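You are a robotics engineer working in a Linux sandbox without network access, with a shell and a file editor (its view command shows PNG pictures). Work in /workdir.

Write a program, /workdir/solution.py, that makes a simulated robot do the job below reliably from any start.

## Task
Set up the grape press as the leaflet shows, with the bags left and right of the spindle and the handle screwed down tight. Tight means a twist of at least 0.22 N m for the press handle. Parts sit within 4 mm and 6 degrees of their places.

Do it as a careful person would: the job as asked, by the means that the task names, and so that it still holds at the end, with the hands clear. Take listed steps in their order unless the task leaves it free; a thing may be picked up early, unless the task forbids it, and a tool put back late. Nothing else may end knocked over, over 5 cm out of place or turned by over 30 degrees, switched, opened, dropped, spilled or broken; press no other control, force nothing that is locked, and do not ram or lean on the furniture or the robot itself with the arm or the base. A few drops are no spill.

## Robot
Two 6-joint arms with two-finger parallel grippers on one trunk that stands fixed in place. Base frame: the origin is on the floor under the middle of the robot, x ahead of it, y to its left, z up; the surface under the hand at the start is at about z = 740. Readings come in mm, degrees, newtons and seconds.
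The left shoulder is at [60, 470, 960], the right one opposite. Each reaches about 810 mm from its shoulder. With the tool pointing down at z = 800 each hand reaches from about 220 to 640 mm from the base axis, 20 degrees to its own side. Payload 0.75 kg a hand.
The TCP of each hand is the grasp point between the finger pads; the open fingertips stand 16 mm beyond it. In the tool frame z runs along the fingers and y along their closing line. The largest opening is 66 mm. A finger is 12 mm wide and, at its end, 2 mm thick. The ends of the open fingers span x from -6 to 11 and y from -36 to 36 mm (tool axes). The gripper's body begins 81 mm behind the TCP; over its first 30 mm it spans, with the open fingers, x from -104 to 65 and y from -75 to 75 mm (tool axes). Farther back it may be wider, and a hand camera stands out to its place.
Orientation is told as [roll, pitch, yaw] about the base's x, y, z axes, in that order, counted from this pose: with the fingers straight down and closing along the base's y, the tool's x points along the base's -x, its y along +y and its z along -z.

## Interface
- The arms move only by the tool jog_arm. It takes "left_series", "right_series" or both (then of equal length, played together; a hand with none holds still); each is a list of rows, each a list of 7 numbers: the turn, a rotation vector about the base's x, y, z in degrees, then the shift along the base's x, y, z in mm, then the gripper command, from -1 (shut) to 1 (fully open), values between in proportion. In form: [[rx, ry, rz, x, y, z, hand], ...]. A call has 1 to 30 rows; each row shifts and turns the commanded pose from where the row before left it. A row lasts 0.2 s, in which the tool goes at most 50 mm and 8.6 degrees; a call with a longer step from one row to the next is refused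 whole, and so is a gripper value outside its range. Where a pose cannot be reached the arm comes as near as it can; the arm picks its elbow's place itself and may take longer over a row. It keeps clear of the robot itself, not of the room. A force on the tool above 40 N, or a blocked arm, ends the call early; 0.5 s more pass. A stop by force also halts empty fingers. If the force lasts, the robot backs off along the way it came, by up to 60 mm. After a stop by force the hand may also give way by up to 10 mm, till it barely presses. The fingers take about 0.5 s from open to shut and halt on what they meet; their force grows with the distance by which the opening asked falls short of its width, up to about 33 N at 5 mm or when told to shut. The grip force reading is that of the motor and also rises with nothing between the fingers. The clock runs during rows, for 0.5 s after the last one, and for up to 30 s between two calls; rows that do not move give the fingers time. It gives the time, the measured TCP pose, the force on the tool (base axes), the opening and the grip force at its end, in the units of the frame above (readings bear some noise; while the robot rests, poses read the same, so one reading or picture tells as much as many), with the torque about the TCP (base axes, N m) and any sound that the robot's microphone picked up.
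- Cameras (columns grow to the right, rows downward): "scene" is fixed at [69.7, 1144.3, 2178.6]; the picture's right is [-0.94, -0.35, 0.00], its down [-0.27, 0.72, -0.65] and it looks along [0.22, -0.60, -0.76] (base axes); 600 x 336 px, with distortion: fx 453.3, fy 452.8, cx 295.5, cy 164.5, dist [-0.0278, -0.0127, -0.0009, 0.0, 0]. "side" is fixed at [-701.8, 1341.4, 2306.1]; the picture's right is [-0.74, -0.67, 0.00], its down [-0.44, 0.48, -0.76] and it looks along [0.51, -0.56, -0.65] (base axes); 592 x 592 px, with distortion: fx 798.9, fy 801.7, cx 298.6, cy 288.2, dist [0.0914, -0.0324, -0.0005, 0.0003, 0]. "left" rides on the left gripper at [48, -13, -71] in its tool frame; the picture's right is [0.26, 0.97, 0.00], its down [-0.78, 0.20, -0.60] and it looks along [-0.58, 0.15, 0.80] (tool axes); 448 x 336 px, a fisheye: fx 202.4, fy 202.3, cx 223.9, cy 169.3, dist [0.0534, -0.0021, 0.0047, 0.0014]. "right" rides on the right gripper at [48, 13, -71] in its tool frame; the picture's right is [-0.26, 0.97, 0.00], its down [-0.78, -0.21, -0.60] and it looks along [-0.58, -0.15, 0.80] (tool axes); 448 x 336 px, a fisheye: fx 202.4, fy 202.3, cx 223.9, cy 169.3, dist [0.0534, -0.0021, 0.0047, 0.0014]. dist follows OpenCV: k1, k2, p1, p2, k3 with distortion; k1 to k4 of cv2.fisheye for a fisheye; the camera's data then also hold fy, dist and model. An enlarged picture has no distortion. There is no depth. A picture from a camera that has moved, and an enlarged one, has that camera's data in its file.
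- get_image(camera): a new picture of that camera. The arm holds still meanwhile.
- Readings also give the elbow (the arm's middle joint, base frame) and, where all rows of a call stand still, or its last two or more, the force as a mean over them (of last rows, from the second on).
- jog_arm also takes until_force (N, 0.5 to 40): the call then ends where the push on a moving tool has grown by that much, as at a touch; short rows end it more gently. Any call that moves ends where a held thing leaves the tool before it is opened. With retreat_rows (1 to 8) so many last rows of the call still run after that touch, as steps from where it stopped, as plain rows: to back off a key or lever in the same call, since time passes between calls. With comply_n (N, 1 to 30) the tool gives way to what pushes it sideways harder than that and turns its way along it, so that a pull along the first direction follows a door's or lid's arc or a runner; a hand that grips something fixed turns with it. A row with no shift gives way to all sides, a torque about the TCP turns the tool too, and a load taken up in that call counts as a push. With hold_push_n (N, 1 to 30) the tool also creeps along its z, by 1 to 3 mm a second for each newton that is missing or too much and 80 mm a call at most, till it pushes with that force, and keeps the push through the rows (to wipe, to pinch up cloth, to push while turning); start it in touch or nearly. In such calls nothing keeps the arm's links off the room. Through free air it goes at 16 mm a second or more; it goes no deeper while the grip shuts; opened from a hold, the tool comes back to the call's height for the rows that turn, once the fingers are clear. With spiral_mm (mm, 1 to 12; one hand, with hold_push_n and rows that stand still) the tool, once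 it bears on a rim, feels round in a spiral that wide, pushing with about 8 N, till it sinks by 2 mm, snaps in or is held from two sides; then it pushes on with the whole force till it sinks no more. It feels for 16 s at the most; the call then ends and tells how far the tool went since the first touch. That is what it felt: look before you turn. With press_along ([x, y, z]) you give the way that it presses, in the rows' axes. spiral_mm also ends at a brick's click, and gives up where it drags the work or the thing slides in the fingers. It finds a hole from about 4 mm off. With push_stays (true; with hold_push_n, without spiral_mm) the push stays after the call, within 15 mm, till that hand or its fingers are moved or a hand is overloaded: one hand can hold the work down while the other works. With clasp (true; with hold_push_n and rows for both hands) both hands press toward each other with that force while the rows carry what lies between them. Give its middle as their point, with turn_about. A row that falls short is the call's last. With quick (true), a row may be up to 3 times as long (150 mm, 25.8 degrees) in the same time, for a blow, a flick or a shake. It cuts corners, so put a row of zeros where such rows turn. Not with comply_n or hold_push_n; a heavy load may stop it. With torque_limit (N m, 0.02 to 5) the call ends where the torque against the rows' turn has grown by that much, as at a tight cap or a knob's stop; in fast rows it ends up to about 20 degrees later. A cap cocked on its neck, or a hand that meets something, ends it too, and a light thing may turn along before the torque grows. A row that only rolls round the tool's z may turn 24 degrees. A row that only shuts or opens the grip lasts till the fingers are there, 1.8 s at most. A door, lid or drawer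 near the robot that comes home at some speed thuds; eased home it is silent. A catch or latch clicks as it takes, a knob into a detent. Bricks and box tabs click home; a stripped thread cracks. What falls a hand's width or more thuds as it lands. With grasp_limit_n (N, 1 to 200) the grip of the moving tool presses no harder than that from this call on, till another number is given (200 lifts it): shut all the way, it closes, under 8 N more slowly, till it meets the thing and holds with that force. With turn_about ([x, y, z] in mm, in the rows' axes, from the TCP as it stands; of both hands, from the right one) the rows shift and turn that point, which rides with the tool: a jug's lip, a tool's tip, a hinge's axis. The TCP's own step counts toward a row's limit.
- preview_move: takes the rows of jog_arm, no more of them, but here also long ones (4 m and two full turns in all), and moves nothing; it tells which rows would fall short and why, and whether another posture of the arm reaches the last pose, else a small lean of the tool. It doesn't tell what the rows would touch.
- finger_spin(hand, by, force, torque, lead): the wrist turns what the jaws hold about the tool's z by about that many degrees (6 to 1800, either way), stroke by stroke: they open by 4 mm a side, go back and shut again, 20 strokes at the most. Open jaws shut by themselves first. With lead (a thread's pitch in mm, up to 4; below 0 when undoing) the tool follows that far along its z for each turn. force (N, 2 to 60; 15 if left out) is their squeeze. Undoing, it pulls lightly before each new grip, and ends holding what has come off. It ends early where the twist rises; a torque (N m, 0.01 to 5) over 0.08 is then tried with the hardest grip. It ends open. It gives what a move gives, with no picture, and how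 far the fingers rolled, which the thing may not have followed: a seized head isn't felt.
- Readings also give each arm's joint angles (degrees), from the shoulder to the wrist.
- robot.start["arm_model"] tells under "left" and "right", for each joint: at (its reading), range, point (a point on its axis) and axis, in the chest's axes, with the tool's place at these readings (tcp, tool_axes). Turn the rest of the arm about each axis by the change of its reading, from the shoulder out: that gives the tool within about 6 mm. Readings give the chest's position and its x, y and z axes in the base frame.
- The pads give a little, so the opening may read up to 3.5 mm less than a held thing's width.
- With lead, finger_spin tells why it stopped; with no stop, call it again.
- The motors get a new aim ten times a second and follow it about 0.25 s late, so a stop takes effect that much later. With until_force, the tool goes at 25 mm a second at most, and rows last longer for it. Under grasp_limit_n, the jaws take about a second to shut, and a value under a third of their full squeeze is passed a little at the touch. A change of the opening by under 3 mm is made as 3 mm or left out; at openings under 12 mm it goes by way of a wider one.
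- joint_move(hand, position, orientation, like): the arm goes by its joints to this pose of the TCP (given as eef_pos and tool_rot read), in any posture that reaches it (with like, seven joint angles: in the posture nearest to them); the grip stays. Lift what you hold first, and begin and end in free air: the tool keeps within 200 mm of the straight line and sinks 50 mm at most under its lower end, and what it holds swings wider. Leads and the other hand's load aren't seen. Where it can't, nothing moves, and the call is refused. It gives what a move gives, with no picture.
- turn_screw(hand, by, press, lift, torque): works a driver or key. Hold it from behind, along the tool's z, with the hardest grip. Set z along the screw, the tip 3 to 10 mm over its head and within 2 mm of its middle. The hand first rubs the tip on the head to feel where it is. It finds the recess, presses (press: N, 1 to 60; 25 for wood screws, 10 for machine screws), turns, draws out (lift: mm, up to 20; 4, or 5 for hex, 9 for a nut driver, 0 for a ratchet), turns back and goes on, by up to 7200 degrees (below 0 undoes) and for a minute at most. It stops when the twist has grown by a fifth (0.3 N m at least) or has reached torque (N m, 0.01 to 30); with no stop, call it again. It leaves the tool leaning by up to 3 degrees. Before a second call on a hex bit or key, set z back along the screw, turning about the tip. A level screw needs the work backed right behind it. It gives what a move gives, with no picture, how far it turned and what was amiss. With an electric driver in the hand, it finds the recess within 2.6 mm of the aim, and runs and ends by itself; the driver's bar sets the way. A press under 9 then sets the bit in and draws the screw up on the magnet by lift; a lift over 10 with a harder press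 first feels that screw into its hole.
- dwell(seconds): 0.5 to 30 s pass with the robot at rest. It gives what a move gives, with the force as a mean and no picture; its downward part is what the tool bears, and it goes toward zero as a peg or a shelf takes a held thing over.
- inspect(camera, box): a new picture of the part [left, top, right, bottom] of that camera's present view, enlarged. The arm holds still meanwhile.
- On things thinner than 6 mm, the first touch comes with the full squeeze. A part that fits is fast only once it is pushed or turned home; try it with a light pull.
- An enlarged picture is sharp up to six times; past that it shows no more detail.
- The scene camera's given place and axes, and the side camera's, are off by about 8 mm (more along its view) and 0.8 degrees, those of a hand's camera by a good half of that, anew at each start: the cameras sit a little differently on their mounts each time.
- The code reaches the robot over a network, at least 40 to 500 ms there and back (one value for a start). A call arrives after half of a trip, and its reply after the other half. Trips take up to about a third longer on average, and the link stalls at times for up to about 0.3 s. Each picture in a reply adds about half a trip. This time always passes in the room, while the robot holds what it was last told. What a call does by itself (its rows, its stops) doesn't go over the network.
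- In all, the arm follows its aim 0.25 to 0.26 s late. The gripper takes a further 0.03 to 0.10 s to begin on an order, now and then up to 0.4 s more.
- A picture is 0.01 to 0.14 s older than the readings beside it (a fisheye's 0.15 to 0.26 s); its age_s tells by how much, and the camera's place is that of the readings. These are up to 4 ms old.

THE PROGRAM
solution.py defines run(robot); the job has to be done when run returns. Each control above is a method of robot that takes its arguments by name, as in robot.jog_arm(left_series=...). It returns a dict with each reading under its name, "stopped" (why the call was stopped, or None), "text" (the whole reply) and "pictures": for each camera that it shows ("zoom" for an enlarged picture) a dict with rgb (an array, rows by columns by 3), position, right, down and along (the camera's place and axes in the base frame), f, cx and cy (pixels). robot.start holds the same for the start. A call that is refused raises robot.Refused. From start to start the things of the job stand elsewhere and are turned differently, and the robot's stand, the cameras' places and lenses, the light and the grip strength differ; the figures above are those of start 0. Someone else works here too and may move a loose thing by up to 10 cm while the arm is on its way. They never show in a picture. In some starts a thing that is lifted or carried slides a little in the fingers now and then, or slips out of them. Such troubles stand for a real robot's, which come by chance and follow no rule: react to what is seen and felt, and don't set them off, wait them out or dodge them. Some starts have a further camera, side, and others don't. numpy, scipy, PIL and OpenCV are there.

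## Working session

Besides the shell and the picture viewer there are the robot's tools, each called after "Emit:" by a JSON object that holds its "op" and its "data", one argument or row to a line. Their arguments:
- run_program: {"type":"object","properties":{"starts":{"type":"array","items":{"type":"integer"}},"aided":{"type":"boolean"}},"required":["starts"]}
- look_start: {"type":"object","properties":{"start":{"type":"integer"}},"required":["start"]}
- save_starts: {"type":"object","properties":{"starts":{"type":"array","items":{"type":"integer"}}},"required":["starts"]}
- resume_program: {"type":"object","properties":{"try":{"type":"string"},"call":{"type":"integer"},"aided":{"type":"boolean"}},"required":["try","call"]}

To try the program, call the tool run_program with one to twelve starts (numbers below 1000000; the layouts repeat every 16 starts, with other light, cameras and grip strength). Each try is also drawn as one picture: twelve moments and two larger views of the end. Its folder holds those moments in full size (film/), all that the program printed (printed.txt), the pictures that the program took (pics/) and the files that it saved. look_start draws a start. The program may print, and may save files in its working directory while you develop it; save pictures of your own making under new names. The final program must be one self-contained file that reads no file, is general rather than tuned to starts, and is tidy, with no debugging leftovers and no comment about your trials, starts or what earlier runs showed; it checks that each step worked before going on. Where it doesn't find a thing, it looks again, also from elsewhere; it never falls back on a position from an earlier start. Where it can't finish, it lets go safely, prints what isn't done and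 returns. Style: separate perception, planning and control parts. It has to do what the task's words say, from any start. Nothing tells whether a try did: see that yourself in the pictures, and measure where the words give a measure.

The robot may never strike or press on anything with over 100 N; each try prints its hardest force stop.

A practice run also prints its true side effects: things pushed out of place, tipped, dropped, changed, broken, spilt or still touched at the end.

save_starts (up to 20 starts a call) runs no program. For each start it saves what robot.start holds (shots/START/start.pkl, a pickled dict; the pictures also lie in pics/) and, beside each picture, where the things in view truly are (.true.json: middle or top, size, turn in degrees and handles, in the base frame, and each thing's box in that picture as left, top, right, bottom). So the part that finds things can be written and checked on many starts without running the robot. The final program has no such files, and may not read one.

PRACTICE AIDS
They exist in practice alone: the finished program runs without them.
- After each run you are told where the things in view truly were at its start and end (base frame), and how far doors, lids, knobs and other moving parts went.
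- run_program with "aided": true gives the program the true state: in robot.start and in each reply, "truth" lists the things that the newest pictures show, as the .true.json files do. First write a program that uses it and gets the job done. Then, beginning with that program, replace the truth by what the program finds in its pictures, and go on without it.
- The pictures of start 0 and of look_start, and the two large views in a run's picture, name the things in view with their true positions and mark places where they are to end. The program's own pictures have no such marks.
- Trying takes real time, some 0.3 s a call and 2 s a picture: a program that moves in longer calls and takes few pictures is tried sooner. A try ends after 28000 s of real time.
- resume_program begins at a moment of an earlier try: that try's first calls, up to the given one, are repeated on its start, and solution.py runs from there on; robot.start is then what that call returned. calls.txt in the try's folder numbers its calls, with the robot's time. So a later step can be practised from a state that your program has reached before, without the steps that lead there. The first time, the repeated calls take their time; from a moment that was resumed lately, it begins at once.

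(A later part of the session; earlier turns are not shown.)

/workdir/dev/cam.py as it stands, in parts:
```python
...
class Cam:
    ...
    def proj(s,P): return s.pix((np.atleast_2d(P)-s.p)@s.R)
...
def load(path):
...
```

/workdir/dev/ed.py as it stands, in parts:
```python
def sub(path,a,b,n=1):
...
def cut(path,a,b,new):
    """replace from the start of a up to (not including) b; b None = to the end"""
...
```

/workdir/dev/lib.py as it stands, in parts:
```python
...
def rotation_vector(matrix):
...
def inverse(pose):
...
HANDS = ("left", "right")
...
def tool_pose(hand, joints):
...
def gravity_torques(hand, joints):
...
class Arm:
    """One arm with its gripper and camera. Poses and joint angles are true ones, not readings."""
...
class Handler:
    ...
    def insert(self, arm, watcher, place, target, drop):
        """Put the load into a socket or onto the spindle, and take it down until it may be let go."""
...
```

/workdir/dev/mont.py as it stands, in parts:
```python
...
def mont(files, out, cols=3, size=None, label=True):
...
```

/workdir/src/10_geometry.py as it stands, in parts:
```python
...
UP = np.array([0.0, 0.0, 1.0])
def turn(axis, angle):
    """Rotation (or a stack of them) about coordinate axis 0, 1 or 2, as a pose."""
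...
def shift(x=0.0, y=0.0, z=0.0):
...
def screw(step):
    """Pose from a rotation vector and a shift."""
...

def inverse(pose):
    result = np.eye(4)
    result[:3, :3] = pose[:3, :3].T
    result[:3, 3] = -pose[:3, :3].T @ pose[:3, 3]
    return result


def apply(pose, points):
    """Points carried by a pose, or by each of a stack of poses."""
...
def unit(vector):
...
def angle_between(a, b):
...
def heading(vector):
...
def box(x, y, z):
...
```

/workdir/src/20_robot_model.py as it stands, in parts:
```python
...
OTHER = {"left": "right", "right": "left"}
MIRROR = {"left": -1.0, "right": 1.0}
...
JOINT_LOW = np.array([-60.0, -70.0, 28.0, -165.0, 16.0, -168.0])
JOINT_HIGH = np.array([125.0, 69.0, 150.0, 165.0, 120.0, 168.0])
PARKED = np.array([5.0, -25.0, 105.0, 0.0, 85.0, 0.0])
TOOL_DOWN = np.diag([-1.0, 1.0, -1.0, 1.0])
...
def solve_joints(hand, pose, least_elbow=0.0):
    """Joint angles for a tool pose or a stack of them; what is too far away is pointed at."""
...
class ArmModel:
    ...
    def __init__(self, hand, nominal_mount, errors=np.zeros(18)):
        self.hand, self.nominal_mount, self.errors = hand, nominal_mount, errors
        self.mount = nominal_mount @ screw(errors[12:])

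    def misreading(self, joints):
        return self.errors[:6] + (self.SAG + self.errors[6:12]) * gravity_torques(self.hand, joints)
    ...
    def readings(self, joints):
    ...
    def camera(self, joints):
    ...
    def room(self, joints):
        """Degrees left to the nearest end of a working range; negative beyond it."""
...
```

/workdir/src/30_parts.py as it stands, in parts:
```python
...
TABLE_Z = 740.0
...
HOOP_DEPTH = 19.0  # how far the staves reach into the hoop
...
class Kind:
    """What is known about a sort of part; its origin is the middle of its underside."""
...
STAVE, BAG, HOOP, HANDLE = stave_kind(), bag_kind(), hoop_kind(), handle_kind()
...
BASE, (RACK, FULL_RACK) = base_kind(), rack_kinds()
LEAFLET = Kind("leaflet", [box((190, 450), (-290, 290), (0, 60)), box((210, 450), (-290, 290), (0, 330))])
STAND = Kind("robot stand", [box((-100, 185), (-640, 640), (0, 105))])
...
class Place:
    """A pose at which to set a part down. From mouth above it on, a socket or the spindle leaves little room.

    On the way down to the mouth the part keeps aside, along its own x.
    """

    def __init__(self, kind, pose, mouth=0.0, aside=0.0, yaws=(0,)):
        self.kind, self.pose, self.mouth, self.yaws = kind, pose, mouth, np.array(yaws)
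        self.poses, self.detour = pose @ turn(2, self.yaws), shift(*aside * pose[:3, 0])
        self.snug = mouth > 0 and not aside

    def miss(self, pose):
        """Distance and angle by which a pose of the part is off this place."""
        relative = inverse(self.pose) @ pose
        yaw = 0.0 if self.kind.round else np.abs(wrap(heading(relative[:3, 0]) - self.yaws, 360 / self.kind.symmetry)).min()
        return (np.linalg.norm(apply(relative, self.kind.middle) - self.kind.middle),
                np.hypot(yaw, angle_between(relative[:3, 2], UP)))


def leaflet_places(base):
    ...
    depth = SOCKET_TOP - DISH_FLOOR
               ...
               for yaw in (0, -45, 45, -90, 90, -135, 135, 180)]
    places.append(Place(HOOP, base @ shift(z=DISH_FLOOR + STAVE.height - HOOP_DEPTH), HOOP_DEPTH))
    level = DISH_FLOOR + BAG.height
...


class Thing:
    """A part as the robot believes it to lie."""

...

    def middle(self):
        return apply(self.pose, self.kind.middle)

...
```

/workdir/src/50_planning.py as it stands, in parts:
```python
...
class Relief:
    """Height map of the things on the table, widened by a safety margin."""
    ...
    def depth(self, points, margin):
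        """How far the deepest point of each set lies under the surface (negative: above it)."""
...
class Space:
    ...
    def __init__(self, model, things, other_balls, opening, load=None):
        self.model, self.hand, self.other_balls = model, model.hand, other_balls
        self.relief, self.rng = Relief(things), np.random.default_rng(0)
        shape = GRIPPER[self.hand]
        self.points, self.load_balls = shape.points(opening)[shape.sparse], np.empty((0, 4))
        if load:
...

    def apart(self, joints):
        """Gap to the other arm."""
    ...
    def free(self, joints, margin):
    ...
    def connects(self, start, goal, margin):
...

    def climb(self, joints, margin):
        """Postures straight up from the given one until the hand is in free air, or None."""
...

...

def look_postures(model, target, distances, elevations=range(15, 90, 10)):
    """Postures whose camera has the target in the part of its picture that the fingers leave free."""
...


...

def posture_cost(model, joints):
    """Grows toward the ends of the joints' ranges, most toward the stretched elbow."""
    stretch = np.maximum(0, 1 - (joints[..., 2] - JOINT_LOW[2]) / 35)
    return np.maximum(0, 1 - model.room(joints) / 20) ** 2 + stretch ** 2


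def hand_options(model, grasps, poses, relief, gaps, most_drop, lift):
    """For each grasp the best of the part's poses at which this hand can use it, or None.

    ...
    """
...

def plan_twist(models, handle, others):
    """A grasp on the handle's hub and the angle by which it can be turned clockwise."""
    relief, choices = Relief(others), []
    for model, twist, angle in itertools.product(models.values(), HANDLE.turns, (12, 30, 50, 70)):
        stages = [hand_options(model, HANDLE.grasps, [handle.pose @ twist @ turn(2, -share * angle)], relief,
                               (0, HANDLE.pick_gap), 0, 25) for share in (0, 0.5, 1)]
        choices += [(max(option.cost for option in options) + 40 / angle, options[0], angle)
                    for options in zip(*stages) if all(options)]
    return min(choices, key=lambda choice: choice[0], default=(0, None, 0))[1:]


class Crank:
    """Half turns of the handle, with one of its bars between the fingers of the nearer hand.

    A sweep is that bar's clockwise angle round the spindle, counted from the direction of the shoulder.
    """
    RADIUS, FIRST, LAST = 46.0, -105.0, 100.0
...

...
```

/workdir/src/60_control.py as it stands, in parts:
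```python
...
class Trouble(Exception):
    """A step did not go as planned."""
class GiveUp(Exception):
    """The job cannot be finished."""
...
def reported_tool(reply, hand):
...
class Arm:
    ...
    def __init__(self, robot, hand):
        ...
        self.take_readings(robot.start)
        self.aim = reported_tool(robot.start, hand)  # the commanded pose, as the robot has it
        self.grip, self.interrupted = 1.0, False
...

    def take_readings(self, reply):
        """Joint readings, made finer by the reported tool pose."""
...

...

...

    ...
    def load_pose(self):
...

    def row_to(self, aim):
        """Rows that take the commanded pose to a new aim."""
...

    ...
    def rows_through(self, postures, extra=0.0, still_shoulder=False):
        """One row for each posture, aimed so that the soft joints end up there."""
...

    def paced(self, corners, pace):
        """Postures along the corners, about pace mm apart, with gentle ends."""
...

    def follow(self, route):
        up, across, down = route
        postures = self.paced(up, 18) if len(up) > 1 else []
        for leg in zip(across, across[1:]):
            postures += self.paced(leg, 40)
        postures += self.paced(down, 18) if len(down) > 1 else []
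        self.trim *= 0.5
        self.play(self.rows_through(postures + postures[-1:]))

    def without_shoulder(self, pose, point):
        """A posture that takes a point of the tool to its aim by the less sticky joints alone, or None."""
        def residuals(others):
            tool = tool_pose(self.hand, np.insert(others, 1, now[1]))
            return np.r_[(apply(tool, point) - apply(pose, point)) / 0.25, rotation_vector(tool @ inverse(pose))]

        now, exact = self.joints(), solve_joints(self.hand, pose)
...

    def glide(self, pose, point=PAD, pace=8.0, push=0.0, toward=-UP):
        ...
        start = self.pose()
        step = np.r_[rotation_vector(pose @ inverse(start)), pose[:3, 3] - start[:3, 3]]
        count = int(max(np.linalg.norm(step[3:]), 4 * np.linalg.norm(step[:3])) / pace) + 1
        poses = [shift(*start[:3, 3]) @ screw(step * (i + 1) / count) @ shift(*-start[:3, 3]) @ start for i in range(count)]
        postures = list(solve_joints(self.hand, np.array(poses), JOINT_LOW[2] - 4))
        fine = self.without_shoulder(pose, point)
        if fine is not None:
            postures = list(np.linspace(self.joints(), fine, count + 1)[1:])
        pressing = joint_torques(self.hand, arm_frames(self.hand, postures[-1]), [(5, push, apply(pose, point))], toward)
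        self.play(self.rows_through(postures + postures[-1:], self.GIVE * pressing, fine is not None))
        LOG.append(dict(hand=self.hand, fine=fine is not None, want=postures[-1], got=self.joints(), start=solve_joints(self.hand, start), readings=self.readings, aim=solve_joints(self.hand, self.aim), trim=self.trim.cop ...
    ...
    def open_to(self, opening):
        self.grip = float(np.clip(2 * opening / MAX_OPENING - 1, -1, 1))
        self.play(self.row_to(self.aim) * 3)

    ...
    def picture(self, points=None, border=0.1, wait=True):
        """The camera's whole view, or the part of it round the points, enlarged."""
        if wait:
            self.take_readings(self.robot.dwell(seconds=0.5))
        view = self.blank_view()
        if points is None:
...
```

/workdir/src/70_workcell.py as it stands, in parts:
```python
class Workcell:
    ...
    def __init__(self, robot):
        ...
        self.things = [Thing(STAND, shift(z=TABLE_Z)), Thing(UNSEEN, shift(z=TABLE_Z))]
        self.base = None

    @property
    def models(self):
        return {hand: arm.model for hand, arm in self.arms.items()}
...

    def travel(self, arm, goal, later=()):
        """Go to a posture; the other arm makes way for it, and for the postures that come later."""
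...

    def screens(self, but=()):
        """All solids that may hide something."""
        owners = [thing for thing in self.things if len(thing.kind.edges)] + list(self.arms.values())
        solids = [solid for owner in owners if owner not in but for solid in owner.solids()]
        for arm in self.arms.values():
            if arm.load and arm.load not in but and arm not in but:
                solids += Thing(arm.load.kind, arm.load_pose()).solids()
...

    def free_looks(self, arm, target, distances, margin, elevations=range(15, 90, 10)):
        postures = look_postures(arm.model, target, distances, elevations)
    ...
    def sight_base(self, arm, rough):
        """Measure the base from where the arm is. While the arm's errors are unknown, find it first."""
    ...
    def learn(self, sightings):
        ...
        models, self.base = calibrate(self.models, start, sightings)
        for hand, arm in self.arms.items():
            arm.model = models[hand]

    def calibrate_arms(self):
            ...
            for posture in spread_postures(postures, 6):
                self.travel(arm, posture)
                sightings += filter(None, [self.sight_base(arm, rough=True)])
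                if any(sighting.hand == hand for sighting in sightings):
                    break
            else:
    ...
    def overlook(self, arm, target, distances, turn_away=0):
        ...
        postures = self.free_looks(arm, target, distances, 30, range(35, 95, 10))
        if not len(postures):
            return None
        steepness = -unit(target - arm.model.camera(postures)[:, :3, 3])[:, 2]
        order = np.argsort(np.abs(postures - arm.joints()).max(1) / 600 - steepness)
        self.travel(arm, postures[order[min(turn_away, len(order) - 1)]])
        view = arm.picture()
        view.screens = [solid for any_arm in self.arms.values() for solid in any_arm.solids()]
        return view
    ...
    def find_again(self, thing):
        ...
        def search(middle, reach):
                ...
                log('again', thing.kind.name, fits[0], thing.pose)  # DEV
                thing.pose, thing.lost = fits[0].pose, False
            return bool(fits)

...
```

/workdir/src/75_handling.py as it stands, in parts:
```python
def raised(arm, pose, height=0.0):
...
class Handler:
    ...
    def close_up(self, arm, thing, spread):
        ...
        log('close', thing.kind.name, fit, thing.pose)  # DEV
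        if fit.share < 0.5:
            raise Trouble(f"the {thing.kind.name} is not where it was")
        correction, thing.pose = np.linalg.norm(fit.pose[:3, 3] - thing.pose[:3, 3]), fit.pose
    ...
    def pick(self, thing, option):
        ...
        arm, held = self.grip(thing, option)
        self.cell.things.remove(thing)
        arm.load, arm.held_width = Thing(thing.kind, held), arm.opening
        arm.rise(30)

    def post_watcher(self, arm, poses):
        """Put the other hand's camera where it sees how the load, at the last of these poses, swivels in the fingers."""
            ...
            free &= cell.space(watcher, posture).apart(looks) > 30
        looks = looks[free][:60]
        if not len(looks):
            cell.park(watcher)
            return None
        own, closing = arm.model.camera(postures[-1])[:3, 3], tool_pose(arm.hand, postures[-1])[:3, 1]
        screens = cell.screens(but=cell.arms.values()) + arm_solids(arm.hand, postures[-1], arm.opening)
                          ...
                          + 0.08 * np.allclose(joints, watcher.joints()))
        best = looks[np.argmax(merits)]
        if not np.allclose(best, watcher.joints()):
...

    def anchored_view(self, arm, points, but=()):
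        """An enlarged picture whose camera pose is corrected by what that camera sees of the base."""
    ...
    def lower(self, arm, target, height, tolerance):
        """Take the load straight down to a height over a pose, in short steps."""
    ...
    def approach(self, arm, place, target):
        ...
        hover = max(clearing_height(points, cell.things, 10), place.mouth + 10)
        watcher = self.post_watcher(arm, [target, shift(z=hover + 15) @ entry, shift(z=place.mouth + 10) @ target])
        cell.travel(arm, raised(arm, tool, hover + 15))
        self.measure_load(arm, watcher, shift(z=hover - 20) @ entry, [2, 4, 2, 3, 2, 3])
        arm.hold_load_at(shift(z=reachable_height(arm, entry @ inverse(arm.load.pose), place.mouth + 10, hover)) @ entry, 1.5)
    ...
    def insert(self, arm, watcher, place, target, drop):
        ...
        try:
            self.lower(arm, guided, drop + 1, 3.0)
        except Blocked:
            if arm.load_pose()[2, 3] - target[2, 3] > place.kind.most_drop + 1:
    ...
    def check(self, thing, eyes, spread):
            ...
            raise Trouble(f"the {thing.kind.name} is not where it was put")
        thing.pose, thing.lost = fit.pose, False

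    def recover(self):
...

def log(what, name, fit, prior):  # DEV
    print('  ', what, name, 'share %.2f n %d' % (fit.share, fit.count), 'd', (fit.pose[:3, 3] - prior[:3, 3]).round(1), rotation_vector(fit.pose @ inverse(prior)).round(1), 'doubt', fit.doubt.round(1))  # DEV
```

View /workdir/start0/pics/000_side.png

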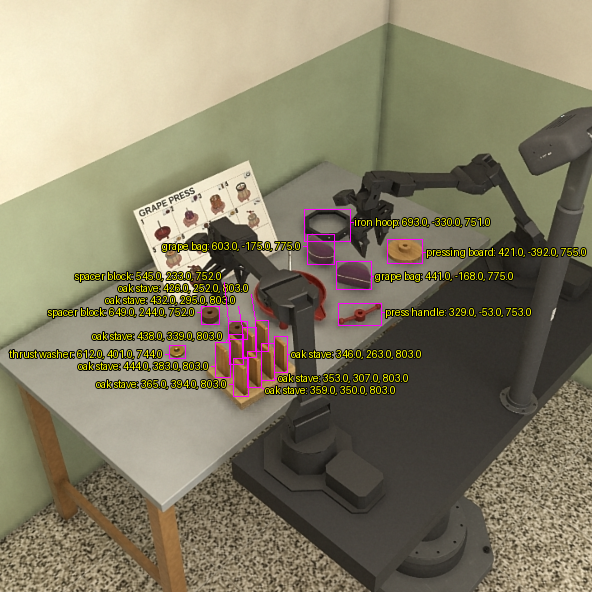

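```bash
cd /workdir; sed -n 1,6p runs/029_start44/log.txt | cut -c1-500; echo; sed -n 1,3p runs/030_start44/log.txt | cut -c1-400; cat dev/cam.py | head -40; ls shots/0 shots/0/pics; for s in 0 1 2 3 4 5 6 7 8 9 10 11 12 13 14 15; do ls shots/$s/pics | grep -c side.png; done | tr '\n' ' '
```

```text
-- still None [  5.2 -24.6 104.8  -0.1  85.1   0.2] [334.5, -445.4, 1115.4] [0.0, -14.7, 5.0]
   keys ['stopped', 'text', 'time_s', 'chest position', 'chest axes', 'truth', 'pictures']
   TEXT ['time_s: 11.3']
-- out of reach None [  2.2  42.8  14.2   0.5 108.2  -2.5] [609.7, -446.8, 1110.1] [-0.2, -14.9, 5.0]
   keys ['stopped', 'text', 'time_s', 'chest position', 'chest axes', 'truth', 'pictures']
   TEXT ['time_s: 13.6']

down 100 -130 (row n is z=990-10n) (row 14: the arm would meet the robot's body; short by 4.0 mm and 0.0 degrees; no clear posture reaches the last pose from here)
down 150 -130 (row n is z=990-10n) (row 14: the arm would meet the robot's body; short by 4.0 mm and 0.0 degrees; no clear posture reaches the last pose from here)
down 190 -130 (row n is z=990-10n) (row 14: the arm would meet the robot's body; short by 4.0 mm and 0.0 degrees; no clear posture reaches the last pose from here)
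import numpy as np, cv2, json
class Cam:
    def __init__(s,d):
        s.d=d; s.p=np.array(d['position'],float)
        R=np.array([d['right'],d['down'],d['along']],float).T
        U,_,V=np.linalg.svd(R); s.R=U@V
        s.f=d['f']; s.fy=d.get('fy',d['f']); s.cx=d['cx']; s.cy=d['cy']
        s.model=d.get('model'); s.dist=np.array(d.get('dist',[0]*5),float)
        s.rgb=d.get('rgb')
    def pix(s,c):
        c=np.atleast_2d(c)
        if s.model=='fisheye':
            r=np.hypot(c[:,0],c[:,1])+1e-12; t=np.arctan2(r,c[:,2]); k=s.dist
            td=t*(1+k[0]*t**2+k[1]*t**4+k[2]*t**6+k[3]*t**8)
            x,y=c[:,0]/r*td,c[:,1]/r*td
        else:
            x,y=c[:,0]/c[:,2],c[:,1]/c[:,2]
            if s.model:
                k1,k2,p1,p2,k3=s.dist; r2=x*x+y*y; g=1+k1*r2+k2*r2**2+k3*r2**3
                x,y=x*g+2*p1*x*y+p2*(r2+2*x*x),y*g+p1*(r2+2*y*y)+2*p2*x*y
        return np.c_[x*s.f+s.cx,y*s.fy+s.cy]
    def proj(s,P): return s.pix((np.atleast_2d(P)-s.p)@s.R)
    def cray(s,uv):
        uv=np.atleast_2d(uv).astype(float); x=(uv[:,0]-s.cx)/s.f; y=(uv[:,1]-s.cy)/s.fy
        if s.model=='fisheye':
            td=np.hypot(x,y)+1e-12; t=td.copy(); k=s.dist
            for _ in range(12): t=t-(t*(1+k[0]*t**2+k[1]*t**4+k[2]*t**6+k[3]*t**8)-td)/(1+3*k[0]*t**2+5*k[1]*t**4+7*k[2]*t**6+9*k[3]*t**8)
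            return np.c_[x/td*np.sin(t),y/td*np.sin(t),np.cos(t)]
        if s.model:
            xy=cv2.undistortPoints(np.c_[x,y][:,None],np.eye(3),s.dist)[:,0]; x,y=xy.T
        v=np.c_[x,y,np.ones_like(x)]; return v/np.linalg.norm(v,axis=1)[:,None]
    def ray(s,uv): return s.cray(uv)@s.R.T
    def onz(s,uv,z):
        d=s.ray(uv); return s.p+d*((z-s.p[2])/d[:,2])[:,None]
def load(path):
    path=path.replace('.png','').replace('.json','')
    d=json.load(open(path+'.json')); d['rgb']=cv2.imread(path+'.png')[:,:,::-1].copy(); return Cam(d)
def tri(ps,ds):
    A=sum(np.eye(3)-np.outer(d,d) for d in ds); b=sum((np.eye(3)-np.outer(d,d))@p for p,d in zip(ps,ds))
    return np.linalg.solve(A,b)
shots/0:
pics
start.pkl

shots/0/pics:
000_left.json
000_left.png
000_left.true.json
000_right.json
000_right.png
000_right.true.json
000_scene.json
000_scene.png
000_scene.true.json
000_side.json
000_side.png
000_side.true.json
1 1 1 1 1 1 1 1 1 1 1 1 1 1 1 1 
```

```bash
cd /workdir; cat > /tmp/lf.py <<'E'
import sys; sys.path.insert(0,'/workdir/dev')
from cam import *; from offline import BASES; from mont import mont
import itertools
ims=[]
for s in (0,6,9,15):
  for n in ('scene','side'):
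    c=load(f'/workdir/shots/{s}/pics/000_{n}'); b=np.array([*BASES[s],740.])
    im=cv2.resize(c.rgb[:,:,::-1],None,fx=3,fy=3,interpolation=cv2.INTER_CUBIC)
    P=np.array([[230,-215,0],[230,215,0],[330,215,260],[330,-215,260]])+b
    cv2.polylines(im,[np.int32(c.proj(P)*3+1)],True,(0,255,0),1)
    P=np.array([[210,-290,0],[210,290,0],[210,290,330],[210,-290,330]])+b
    cv2.polylines(im,[np.int32(c.proj(P)*3+1)],True,(255,0,0),1)
    u=np.int32(c.proj(b+[260,0,130])[0]*3); h=190 if n=='scene' else 300
    ims.append(cv2.resize(im[max(0,u[1]-h):u[1]+h,max(0,u[0]-h):u[0]+h],(380,380)))
mont(ims,'/workdir/view/a.png',4,380)
E
python3 /tmp/lf.py
```

```text
(no output)
```

View /workdir/view/a.png

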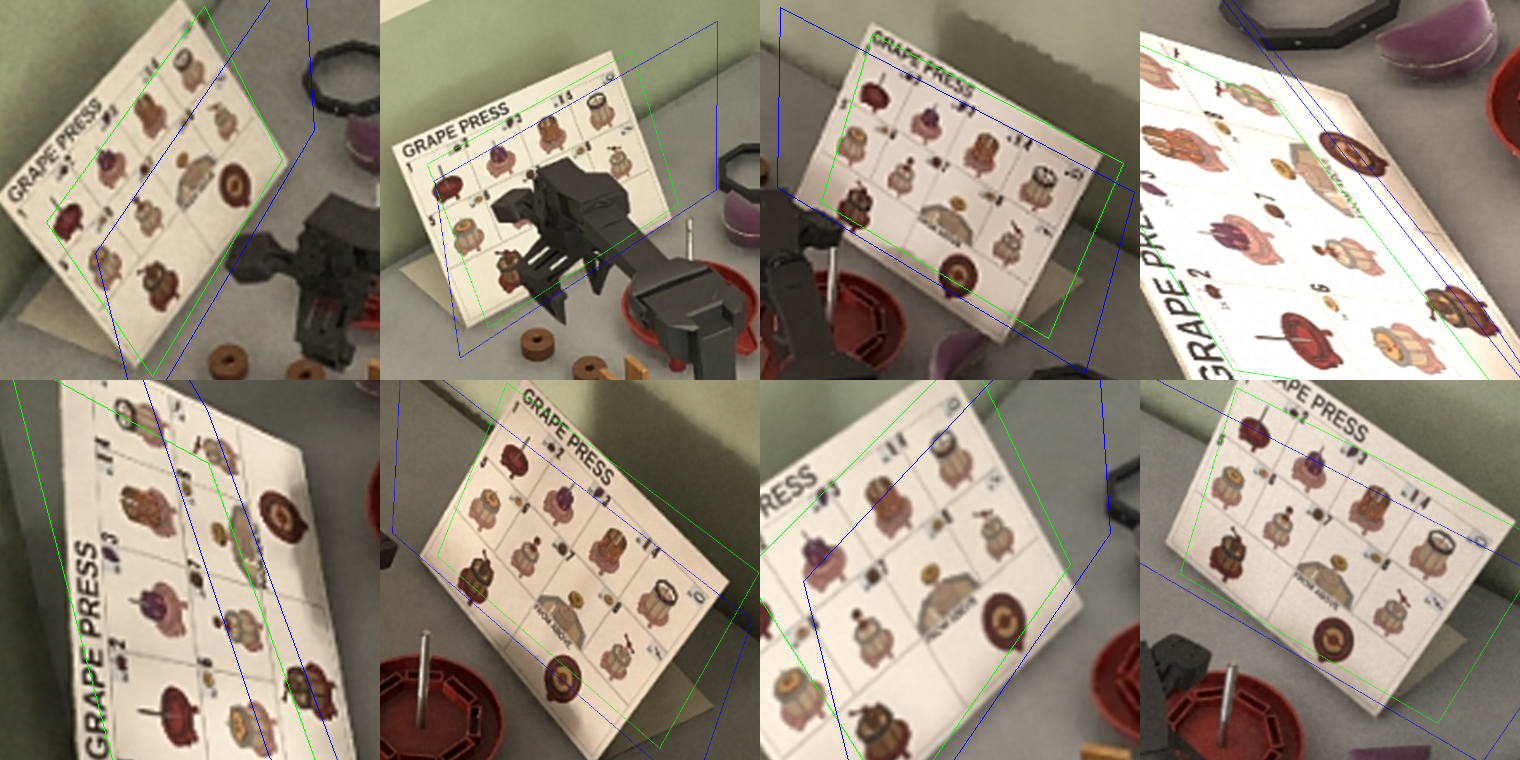

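```bash
cd /workdir; cat > /tmp/st.py <<'E'
import sys; sys.path.insert(0,'/workdir/dev')
from lib import *; import pickle,glob
np.set_printoptions(suppress=True,linewidth=200)
for s in (33,36,38,40,41,43,47,39,32):
    G=pickle.load(open(f'/workdir/runs/028_start{s}/glides.pk','rb')); D=[]
    for g in G:
        h=g['hand']; rest=g['readings']-Arm.DROOP-Arm.DROOP_PER_LOAD*gravity_torques(h,g['got'])+g['direction']*(Arm.LAG+Arm.LAG_PER_LOAD*np.abs(gravity_torques(h,g['got'])))*0
        a,b=tool_pose(h,rest),tool_pose(h,g['aim'])
        D.append([np.linalg.norm(a[:3,3]-b[:3,3]),np.linalg.norm(rotation_vector(a@inverse(b))),g['got'][2]])
    D=np.array(D); print(s,len(D),np.percentile(D[:,0],[50,90,99,100]).round(1),np.percentile(D[:,1],[50,90,99,100]).round(1),'elbow max',D[:,2].max().round())
for s in range(16):
    d=pickle.load(open(f'/workdir/shots/{s}/start.pkl','rb'))
    print(s,[(np.round(d[h+'_eef_pos']).tolist(),np.delete(d[h+'_joint angles'],2).round().tolist()) for h in HANDS])
E
python3 /tmp/st.py; grep -h turned runs/028_start33/log.txt | tail -4
```

```text
33 558 [ 8.6 13.6 18.  20.9] [0.9 1.4 1.8 2.1] elbow max 135.0
36 438 [ 9.5 14.1 17.7 19.9] [1.  1.4 1.7 2.3] elbow max 140.0
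38 438 [ 9.  13.8 17.3 22.3] [0.9 1.3 1.7 2.5] elbow max 131.0
40 381 [10.1 14.9 18.7 20.3] [1.  1.4 1.8 2. ] elbow max 135.0
41 452 [ 8.7 18.2 26.2 29.9] [1.  2.3 3.4 4. ] elbow max 123.0
43 403 [ 9.1 14.2 17.6 18.5] [0.9 1.4 1.7 1.9] elbow max 133.0
47 497 [ 8.5 13.9 18.  19.8] [0.9 1.4 1.9 2.3] elbow max 118.0
39 508 [  9.5  14.7 126.8 177.5] [  1.    1.5 136.4 161.5] elbow max 132.0
32 96 [35.4 40.6 41.3 41.3] [1.3 2.2 2.4 2.5] elbow max 90.0
0 [([436.0, 349.0, 1031.0], [18.0, 8.0, 86.0, 0.0, 87.0, 18.0]), ([288.0, -23.0, 1038.0], [63.0, 32.0, 47.0, 0.0, 102.0, 63.0])]
1 [([310.0, 170.0, 1107.0], [50.0, 8.0, 71.0, 0.0, 102.0, 50.0]), ([339.0, -97.0, 1043.0], [53.0, 23.0, 62.0, 0.0, 97.0, 53.0])]
2 [([294.0, 198.0, 1103.0], [49.0, 1.0, 81.0, 0.0, 99.0, 49.0]), ([285.0, -42.0, 1052.0], [62.0, 28.0, 52.0, 0.0, 101.0, 62.0])]
3 [([389.0, 322.0, 1019.0], [24.0, 1.0, 96.0, -0.0, 83.0, 24.0]), ([342.0, -83.0, 1015.0], [54.0, 25.0, 63.0, 0.0, 93.0, 54.0])]
4 [([330.0, 257.0, 1105.0], [38.0, -2.0, 84.0, 0.0, 99.0, 38.0]), ([340.0, -92.0, 1021.0], [54.0, 23.0, 65.0, 0.0, 93.0, 53.0])]
5 [([371.0, 322.0, 1019.0], [25.0, -2.0, 100.0, 0.0, 83.0, 25.0]), ([283.0, -53.0, 1044.0], [62.0, 24.0, 59.0, -0.0, 98.0, 62.0])]
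6 [([411.0, 286.0, 1034.0], [28.0, 8.0, 85.0, 0.0, 88.0, 28.0]), ([344.0, -74.0, 986.0], [54.0, 27.0, 65.0, 0.0, 88.0, 54.0])]
7 [([329.0, 129.0, 1039.0], [52.0, 15.0, 74.0, 0.0, 92.0, 52.0]), ([273.0, -94.0, 1054.0], [60.0, 15.0, 71.0, 0.0, 95.0, 60.0])]
8 [([308.0, 174.0, 1118.0], [50.0, 7.0, 70.0, 0.0, 104.0, 50.0]), ([316.0, -157.0, 1073.0], [51.0, 10.0, 75.0, -0.0, 96.0, 50.0])]
9 [([328.0, 129.0, 987.0], [52.0, 16.0, 82.0, 0.0, 82.0, 52.0]), ([311.0, -167.0, 1073.0], [50.0, 7.0, 78.0, -0.0, 95.0, 50.0])]
10 [([333.0, 253.0, 1101.0], [38.0, -1.0, 84.0, 0.0, 98.0, 38.0]), ([287.0, -34.0, 1069.0], [62.0, 31.0, 43.0, 0.0, 107.0, 62.0])]
11 [([330.0, 256.0, 1102.0], [38.0, -2.0, 84.0, 0.0, 99.0, 38.0]), ([288.0, -20.0, 1044.0], [63.0, 34.0, 44.0, 0.0, 104.0, 63.0])]
12 [([380.0, 171.0, 987.0], [43.0, 17.0, 81.0, 0.0, 83.0, 43.0]), ([307.0, -174.0, 1074.0], [50.0, 6.0, 80.0, 0.0, 95.0, 50.0])]
13 [([298.0, 191.0, 1101.0], [50.0, 2.0, 79.0, -0.0, 99.0, 49.0]), ([346.0, -67.0, 1030.0], [55.0, 30.0, 53.0, 0.0, 98.0, 54.0])]
14 [([349.0, 414.0, 1061.0], [11.0, -12.0, 103.0, 0.0, 90.0, 11.0]), ([352.0, -4.0, 985.0], [58.0, 47.0, 30.0, 0.0, 104.0, 58.0])]
15 [([310.0, 732.0, 1052.0], [-46.0, 2.0, 90.0, -0.0, 90.0, -46.0]), ([332.0, -118.0, 1013.0], [52.0, 18.0, 75.0, 0.0, 88.0, 52.0])]
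    turned 50 got 49.5 [0.19, 0.15, 0.17] [-12.6, -14.9, 2.4] [-1.9 -1.  -0.2]
    turned 8 got 7.5 [0.26, 0.08, 0.41] [12.4, -21.3, -1.4] [-0.1 -0.3 -0.1]
    turned 12 got 11.8 [0.31, -0.11, 0.39] [12.5, -20.3, -1.8] [-0.  -0.3  0.1]
    turned 16 got 15.5 [0.39, 0.13, 0.49] [10.8, -17.8, -1.8] [ 0.3 -0.6  0. ]
```

```bash
cd /workdir; cp -r src /tmp/src_028; cat > /tmp/e1.py <<'E'
import sys; sys.path.insert(0,'/workdir/dev')
from ed import *
# geometry
sub('10_geometry.py','''def inverse(pose):''','''def step_between(start, end):
    """Rotation vector and shift, both in the base's axes, that take one pose to another."""
    return np.r_[rotation_vector(end @ inverse(start)), end[:3, 3] - start[:3, 3]]


def poses_toward(start, end, shift_per_step, turn_per_step):
    """Poses in even steps along the straight way; the start is left out."""
    step = step_between(start, end)
    count = int(max(np.linalg.norm(step[3:]) / shift_per_step, np.linalg.norm(step[:3]) / turn_per_step)) + 1
    return [shift(*start[:3, 3]) @ screw(step * (i + 1) / count) @ shift(*-start[:3, 3]) @ start for i in range(count)]


def inverse(pose):''')
sub('20_robot_model.py','JOINT_HIGH = np.array([125.0, 69.0, 150.0,','JOINT_HIGH = np.array([125.0, 69.0, 138.0,')
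sub('20_robot_model.py','''        self.mount = nominal_mount @ screw(errors[12:])
''','''        self.mount = nominal_mount @ screw(errors[12:])
        self.awkward = []  # postures at which something went wrong
''')
sub('30_parts.py','''LEAFLET = Kind("leaflet", [box((190, 450), (-290, 290), (0, 60)), box((210, 450), (-290, 290), (0, 330))])''',
'''LEAFLET = Kind("leaflet", [box((x, 450), (-265, 265), (0, z)) for x, z in ((190, 70), (210, 150), (235, 240), (260, 330))])''')
cut('30_parts.py','    On the way down to the mouth','        self.poses, self.detour','''    On the way down to the mouth the part keeps aside, along its own x. A place with play does not centre the part.
    """

    def __init__(self, kind, pose, mouth=0.0, aside=0.0, yaws=(0,), play=False):
        self.kind, self.pose, self.mouth, self.yaws, self.play = kind, pose, mouth, np.array(yaws), play
''')
sub('30_parts.py','HOOP_DEPTH), HOOP_DEPTH))','HOOP_DEPTH), HOOP_DEPTH, play=True))')
sub('30_parts.py','''class Thing:''','''def upright(pose, level):
    """The pose of a part that stands on a level."""
    return shift(pose[0, 3], pose[1, 3], level) @ turn(2, heading(pose[:3, 0]))


class Thing:''')

# planning
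sub('50_planning.py','''        self.relief, self.rng = Relief(things), np.random.default_rng(0)
''','''        self.relief, self.rng = Relief(things), np.random.default_rng(0)
        self.seen_relief = Relief([thing for thing in things if len(thing.kind.edges)])
''')
cut('50_planning.py','    def climb(self','def look_postures','''    def climb(self, joints, margin, slant=0.0):
        """Postures up from the given one until the hand is in free air, or None.

        With a slant the higher ones draw back toward the robot, which gets the hand away from the leaflet.
        """
        pose, rungs = tool_pose(self.hand, joints), [joints]
        least_room = min(-5, self.model.room(joints) - 3)
        for height in np.arange(10, 330, 10):
            if self.free(rungs[-1], margin):
                return rungs
            back = slant * max(0, height - 70)
            rungs.append(solve_joints(self.hand, shift(x=-back, z=height) @ pose, min(JOINT_LOW[2], joints[2])))
            if self.model.room(rungs[-1]) < least_room or np.abs(rungs[-1] - rungs[-2]).max() > 25:
                break
            if self.apart(rungs[-1]) < min(10, self.apart(joints) - 3):
                break
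            if back and self.seen_relief.depth(apply(tool_pose(self.hand, rungs[-1]), self.points), 9) > -9:
                break
        return None if slant else self.climb(joints, margin, slant=0.8)

    def crossings(self, start, goal, margin):
        """Free paths between two free postures, as lists of corners, short ones first."""
        if self.connects(start, goal, margin):
            yield [start, goal]
        weights = np.array([3, 3, 2.5, 1, 1, 0.6])
        for corners, scatter in ((1, 18), (1, 40), (2, 25), (2, 45)):
            along = np.sort(self.rng.uniform(0, 1, (400, corners, 1)), axis=1)
            vias = start + along * (goal - start) + self.rng.normal(size=(400, corners, 6)) * scatter / weights ** 0.5
            vias = np.clip(vias, JOINT_LOW + 5, JOINT_HIGH - 5)
            paths = [[start, *via, goal] for via in vias[self.free(vias, margin + 10).all(1)]]
            paths.sort(key=lambda path: np.linalg.norm(np.diff(path, axis=0) * weights, axis=1).sum())
            for path in paths[:60]:
                if all(self.connects(a, b, margin) for a, b in zip(path, path[1:])):
                    yield path
                    break

    def routes(self, start, goal):
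        """Routes, best first. Each is the way up, the way across and the way down, as lists of postures."""
        for margin in (24, 12):
            up, down = self.climb(start, margin), self.climb(goal, margin)
            for across in self.crossings(up[-1], down[-1], margin) if up and down else ():
                yield up, across, down[::-1]


''')
cut('50_planning.py','def posture_cost','def hand_options','''def posture_cost(model, joints):
    """Grows toward the ends of the joints' ranges, most toward the stretched elbow, and where things went wrong."""
    stretch = np.maximum(0, 1 - (joints[..., 2] - JOINT_LOW[2]) / 35)
    awkward = sum(np.exp(-(np.linalg.norm(joints - posture, axis=-1) / 25) ** 2) for posture in model.awkward)
    return np.maximum(0, 1 - model.room(joints) / 20) ** 2 + stretch ** 2 + awkward


''')
cut('50_planning.py','def plan_twist','class Crank','''def plan_twist(models, handle, others):
    """A grasp on the handle's hub and the angle by which it can be turned clockwise."""
    def smooth(option, angle):
        path = solve_joints(option.hand, option.part_pose @ turn(2, -np.linspace(0, angle, 15)) @ option.grasp.pose)
        return np.abs(np.diff(path, axis=0)).max() < 15 and models[option.hand].room(path).min() > 0

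    relief, choices = Relief(others), []
    for model, twist, angle in itertools.product(models.values(), HANDLE.turns, (12, 30, 50, 70)):
        stages = [hand_options(model, HANDLE.grasps, [handle.pose @ twist @ turn(2, -share * angle)], relief,
                               (0, HANDLE.pick_gap), 0, 25) for share in (0, 0.5, 1)]
        choices += [(max(option.cost for option in options) + 40 / angle, options[0], angle)
                    for options in zip(*stages) if all(options) and smooth(options[0], angle)]
    return min(choices, key=lambda choice: choice[0], default=(0, None, 0))[1:]


''')

# control
cut('60_control.py','''        self.aim = reported_tool(robot.start, hand)  # the''','''    def take_readings''','''        self.grip, self.trim, self.direction = 1.0, np.zeros(6), np.zeros(6)
        self.aim = self.resting_aim()  # the commanded pose, from which the robot counts its rows
        self.synchronised = False  # whether the robot is known to have the same aim
        self.load, self.held_width = None, 0.0  # the Thing in the hand, with its pose in the tool frame

''')
cut('60_control.py','    def row_to(self, aim)','    def paced','''    def allowance(self, joints):
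        """By how much the soft joints have to be aimed off, to come to rest at a posture."""
        torques = gravity_torques(self.hand, joints)
        return self.direction * (self.LAG + self.LAG_PER_LOAD * np.abs(torques)) - self.DROOP - self.DROOP_PER_LOAD * torques

    def resting_aim(self):
        """The aim at which the arm would rest in free air as it does now."""
        return tool_pose(self.hand, self.readings + self.allowance(self.joints()))

    def astray(self):
        """How far the arm is from where its aim should put it, in millimetres; a degree counts as six."""
        step = step_between(self.resting_aim(), self.aim)
        return max(np.linalg.norm(step[3:]), 6 * np.linalg.norm(step[:3]))

    def series(self, aims):
        """The rows that take the commanded pose through the aims."""
        rows = [[*step_between(a, b).tolist(), self.grip] for a, b in zip([self.aim, *aims], aims)]
        return {self.hand + "_series": rows}

    def in_reach(self, aims):
        """Ask the robot whether it can take the tool through the aims."""
        stride = (len(aims) + 29) // 30
        try:
            text = self.robot.preview_move(**self.series(aims[(len(aims) - 1) % stride::stride]))["text"]
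            if "every row is in reach" not in text: print('   PREVIEW', self.hand, len(aims), text[:200], solve_joints(self.hand, aims[-1]).round())  # DEV
            return "every row is in reach" in text
        except self.robot.Refused:
            return False

    def play(self, aims):
        """Take the commanded pose through the aims, with one row for each where the step is short enough."""
        path = [pose for a, b in zip([self.aim, *aims], aims) for pose in poses_toward(a, b, 49, 8.4)]
        for first in range(0, len(path), 30):
            part = path[first:first + 30]
            reply = self.robot.jog_arm(**self.series(part))
            self.take_readings(reply)
            self.aim = self.resting_aim() if reply["stopped"] else part[-1]
            if reply["stopped"]:
                raise Trouble(f"the {self.hand} arm stopped: {reply['stopped']}")
            if self.astray() > 50:
                raise Trouble(f"the {self.hand} arm does not follow its aim")

    def wait(self, seconds):
        self.take_readings(self.robot.dwell(seconds=seconds))

    def regain_aim(self, rise):
        """Rise clear of what the hand may touch. If it is not where it should be, reckon its aim anew."""
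        before, self.trim, self.synchronised = self.readings, np.zeros(6), False
        aims = poses_toward(self.aim, shift(z=rise) @ self.aim, 10, 1)
        self.take_readings(self.robot.jog_arm(**self.series(aims + aims[-1:])))
        self.aim, moved = aims[-1], self.readings - before
        self.direction = np.where(np.abs(moved) > self.DEAD_BAND, np.sign(moved), self.direction)
        print('   regain', self.hand, rise, 'astray', round(self.astray(), 1))  # DEV
        if self.astray() > 12:
            self.aim = self.resting_aim()

    def synchronise(self):
        """In free air, give the robot the aim as an absolute pose."""
        angles = Rotation.from_matrix((self.aim @ TOOL_DOWN)[:3, :3]).as_euler("xyz", degrees=True)
        before = self.pose()  # DEV
        try:
            reply = self.robot.joint_move(hand=self.hand, position=self.aim[:3, 3].tolist(), orientation=angles.tolist(),
                                          like=np.insert(self.readings, 2, 0).tolist())
        except self.robot.Refused:
            print('   SYNC refused', self.hand)  # DEV
            return
        self.take_readings(reply)
        self.synchronised = not reply["stopped"]
        print('   sync', self.hand, step_between(before, self.pose()).round(1))  # DEV

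    def aims_through(self, postures, extra=0.0, still_shoulder=False):
        """One aim for each posture, such that the soft joints end up there, and the last one once more."""
        if np.abs(np.diff([self.joints(), *postures], axis=0)).max() > 45:
            raise Trouble(f"the {self.hand} wrist would have to swing round")
        aims, last = [], self.joints()
        shoulder = solve_joints(self.hand, self.aim)[1]
        for joints in postures:
            moving = np.abs(joints - last) > self.DEAD_BAND
            self.direction = np.where(moving, np.sign(joints - last), self.direction)
            last = np.where(moving, joints, last)
            aim = self.model.readings(joints) + self.allowance(joints) + self.trim + extra
            aim[1:3] = shoulder if still_shoulder else min(aim[1], JOINT_HIGH[1] + 0.9), max(aim[2], 15.0)
            aims.append(tool_pose(self.hand, aim))
        return aims + aims[-1:]

''')
cut('60_control.py','    def follow(self, route)','    def without_shoulder','''    def follow(self, route):
        """Travel along a route, unless the robot says that it cannot. Tells whether it did."""
        up, across, down = route
        postures = self.paced(up, 18) if len(up) > 1 else []
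        for leg in zip(across, across[1:]):
            postures += self.paced(leg, 40)
        postures += self.paced(down, 18) if len(down) > 1 else []
        self.trim *= 0.5
        aims = self.aims_through(postures)
        possible = self.in_reach(aims)
        if possible:
            self.play(aims)
        return possible

''')
cut('60_control.py','''        step = np.r_[rotation_vector(pose @ inverse(start))''','''        pressing = ''','''        step = step_between(start, pose)  # DEV
        postures = solve_joints(self.hand, np.array(poses_toward(start, pose, pace, pace / 4)), JOINT_LOW[2] - 4)
        fine = self.without_shoulder(pose, point)
        if fine is not None:
            postures = np.linspace(self.joints(), fine, len(postures) + 1)[1:]
''')
sub('60_control.py','self.play(self.rows_through(postures + postures[-1:], self.GIVE * pressing, fine is not None))','self.play(self.aims_through(postures, self.GIVE * pressing, fine is not None))')
sub('60_control.py','''        postures = list(solve_joints(self.hand, np.array(poses), JOINT_LOW[2] - 4))
        self.play(self.rows_through(postures + postures[-1:]))''','''        self.play(self.aims_through(solve_joints(self.hand, np.array(poses), JOINT_LOW[2] - 4)))''')
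sub('60_control.py','self.play(self.row_to(self.aim) * 3)','self.play([self.aim] * 3)')
sub('60_control.py','''            self.take_readings(self.robot.dwell(seconds=0.5))
''','''            self.wait(0.5)
''')

# workcell
cut('70_workcell.py','    def travel(self','    def screens','''    def go(self, arm, goal):
        """Go to a posture if there is a way while the other arm stays. Tells whether there was."""
        space = self.space(arm)
        arrived = any(map(arm.follow, itertools.islice(space.routes(arm.joints(), goal), 5)))
        if arrived and not arm.synchronised and space.free(goal, 15):
            arm.synchronise()
        return arrived

    def travel(self, arm, goal, later=()):
        """Go to a posture; the other arm makes way for it, and for the postures that come later."""
        if self.space(arm).apart(np.array([goal, *later])).min() > 20 and self.go(arm, goal):
            return
        self.park(self.arms[OTHER[arm.hand]])
        if not self.go(arm, goal):
            raise Trouble(f"the {arm.hand} arm finds no free way")

    def park(self, arm):
        if np.abs(arm.joints() - PARKED).max() > 5 and not self.go(arm, PARKED):
            raise Trouble(f"the {arm.hand} arm finds no free way back")

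    def recover(self):
        """After trouble, note a load that has gone, get the hands clear and make sure of their aims."""
        for arm in self.arms.values():
            arm.wait(1.0)
            if arm.load and arm.opening < arm.held_width - 6:
                fallen = Thing(arm.load.kind, upright(arm.load_pose(), TABLE_Z))
                arm.load, fallen.lost = None, True
                self.things.append(fallen)
            if not arm.load and arm.grip == -1:
                arm.aim = arm.resting_aim() if arm.astray() > 30 else arm.aim
                arm.open_to(arm.opening + 12)
            arm.regain_aim(0 if self.space(arm).free(arm.joints(), 15) else 30)

    def persist(self, step, attempts=3):
        """Do a step, and do it again after trouble."""
        for attempt in range(attempts):
            try:
                if attempt:
                    self.recover()
                return step()
            except Trouble as trouble:
                reason = str(trouble)
                print(f"Trouble: {reason}.")
        raise GiveUp(reason)

''')
sub('70_workcell.py','if len(thing.kind.edges)] + list(self.arms.values())','if len(thing.kind.edges) or thing.kind is STAND] + list(self.arms.values())')
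cut('70_workcell.py','''        for arm in self.arms.values():
            arm.synchronise(max''','''    def free_looks''','''        first, second = sorted(self.arms.values(), key=lambda arm: -MIRROR[arm.hand] * arm.aim[1, 3])
        for arm in (first, second):
            arm.regain_aim(0)
        self.travel(first, PARKED)
        self.travel(second, PARKED)

''')
sub('70_workcell.py','''                self.travel(arm, posture)
                sightings += filter(None, [self.sight_base(arm, rough=True)])
''','''                if self.go(arm, posture):
                    sightings += filter(None, [self.sight_base(arm, rough=True)])
''')
sub('70_workcell.py','''                self.travel(arm, posture)
                sightings += filter(None, [self.sight_base(arm, sum(s.hand == hand for s in sightings) < 4)])
                self.learn(sightings)
''','''                if self.go(arm, posture):
                    sightings += filter(None, [self.sight_base(arm, sum(s.hand == hand for s in sightings) < 4)])
                    self.learn(sightings)
''')
sub('70_workcell.py','''        for hand, arm in self.arms.items():
            target = np.array([535''','''        for hand, arm in self.arms.items():
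            self.park(self.arms[OTHER[hand]])
            target = np.array([535''')
cut('70_workcell.py','''        if not len(postures):
            return None
        steepness''','''        view = arm.picture()
        view.screens = [solid for any_arm''','''        steepness = -unit(target - arm.model.camera(postures)[:, :3, 3])[:, 2]
        order = np.argsort(np.abs(postures - arm.joints()).max(1) / 600 - steepness)
        if not any(self.go(arm, posture) for posture in postures[np.roll(order, -turn_away)[:15:5]]):
            return None
''')
sub('70_workcell.py','''        for hand, arm in self.arms.items():
            for x, y in''','''        for hand, arm in self.arms.items():
            self.park(self.arms[OTHER[hand]])
            for x, y in''')
sub('70_workcell.py','''                thing.pose, thing.lost = fits[0].pose, False
''','''                thing.found_at(fits[0].pose)
''')
sub('30_parts.py','''    def middle(self):
        return apply(self.pose''','''    def found_at(self, pose):
        on_table = pose[2, 3] < TABLE_Z + 3 and angle_between(pose[:3, 2], UP) < 5
        self.pose, self.lost = upright(pose, TABLE_Z) if on_table else pose, False

    def middle(self):
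        return apply(self.pose''')
sub('70_workcell.py','''        self.base = None

''','''        self.base = None
        self.vacated = []  # the things that were picked up, as they stood

''')

# handling
cut('75_handling.py','''        thing.pose, thing.lost = fit.pose, False
''','''

def log(''','''        thing.found_at(fit.pose)
''')
sub('75_handling.py','if fit.share < 0.5:\n            raise Trouble(f"the {thing.kind.name} is not where it was")','if fit.share < (0.35 if thing.in_place else 0.5):\n            raise Trouble(f"the {thing.kind.name} is not where it was")')
sub('75_handling.py','''        self.cell.things.remove(thing)
''','''        self.cell.things.remove(thing)
        self.cell.vacated.append(thing)
''')
cut('75_handling.py','''        looks = looks[free][:60]''','''        own, closing''','''        looks = looks[free][:60]
''')
cut('75_handling.py','''        best = looks[np.argmax(merits)]''','''    def anchored_view''','''        for joints in looks[np.argsort(merits)[:-4:-1]]:
            if np.allclose(joints, watcher.joints()) or cell.go(watcher, joints):
                return watcher
        return None

''')
sub('75_handling.py','''        watcher = self.post_watcher(arm, [target, shift(z=hover + 15) @ entry, shift(z=place.mouth + 10) @ target])
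        cell.travel(arm, raised(arm, tool, hover + 15))
''','''        way = [target, shift(z=hover + 15) @ entry, shift(z=place.mouth + 10) @ target]
        watcher = self.post_watcher(arm, way) if place.mouth else None
        cell.travel(arm, raised(arm, tool, hover + 15), [raised(arm, tool)])
''')
sub('75_handling.py','''            self.lower(arm, guided, drop + 1, 3.0)
''','''            if place.play:
                self.lower(arm, target, drop + 1, 1.0)
            else:
                self.lower(arm, guided, drop + 1, 3.0)
''')
E
python3 /tmp/e1.py; sed -n '/def wake/,/def free_looks/p' src/70_workcell.py; tail -12 src/75_handling.py | cut -c1-150
```

```text
    def wake(self):
        """Bring both arms from wherever they stand to their own sides."""
        first, second = sorted(self.arms.values(), key=lambda arm: -MIRROR[arm.hand] * arm.aim[1, 3])
        for arm in (first, second):
            arm.regain_aim(0)
        self.travel(first, PARKED)
        self.travel(second, PARKED)

    def free_looks(self, arm, target, distances, margin, elevations=range(15, 90, 10)):
    def check(self, thing, eyes, spread):
        """Measure, against the base, where a part has come to lie."""
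        views = [self.anchored_view(eye, apply(thing.pose, thing.kind.corners), but=[thing]) for eye in eyes]
        fit = best_fit(thing.kind, thing.pose, views, spread)
        log('placed', thing.kind.name, fit, thing.pose)  # DEV
        if fit.share < 0.4:
            raise Trouble(f"the {thing.kind.name} is not where it was put")
        thing.found_at(fit.pose)


def log(what, name, fit, prior):  # DEV
    print('  ', what, name, 'share %.2f n %d' % (fit.share, fit.count), 'd', (fit.pose[:3, 3] - prior[:3, 3]).round(1), rotation_vector(fit.pose @ inv
```

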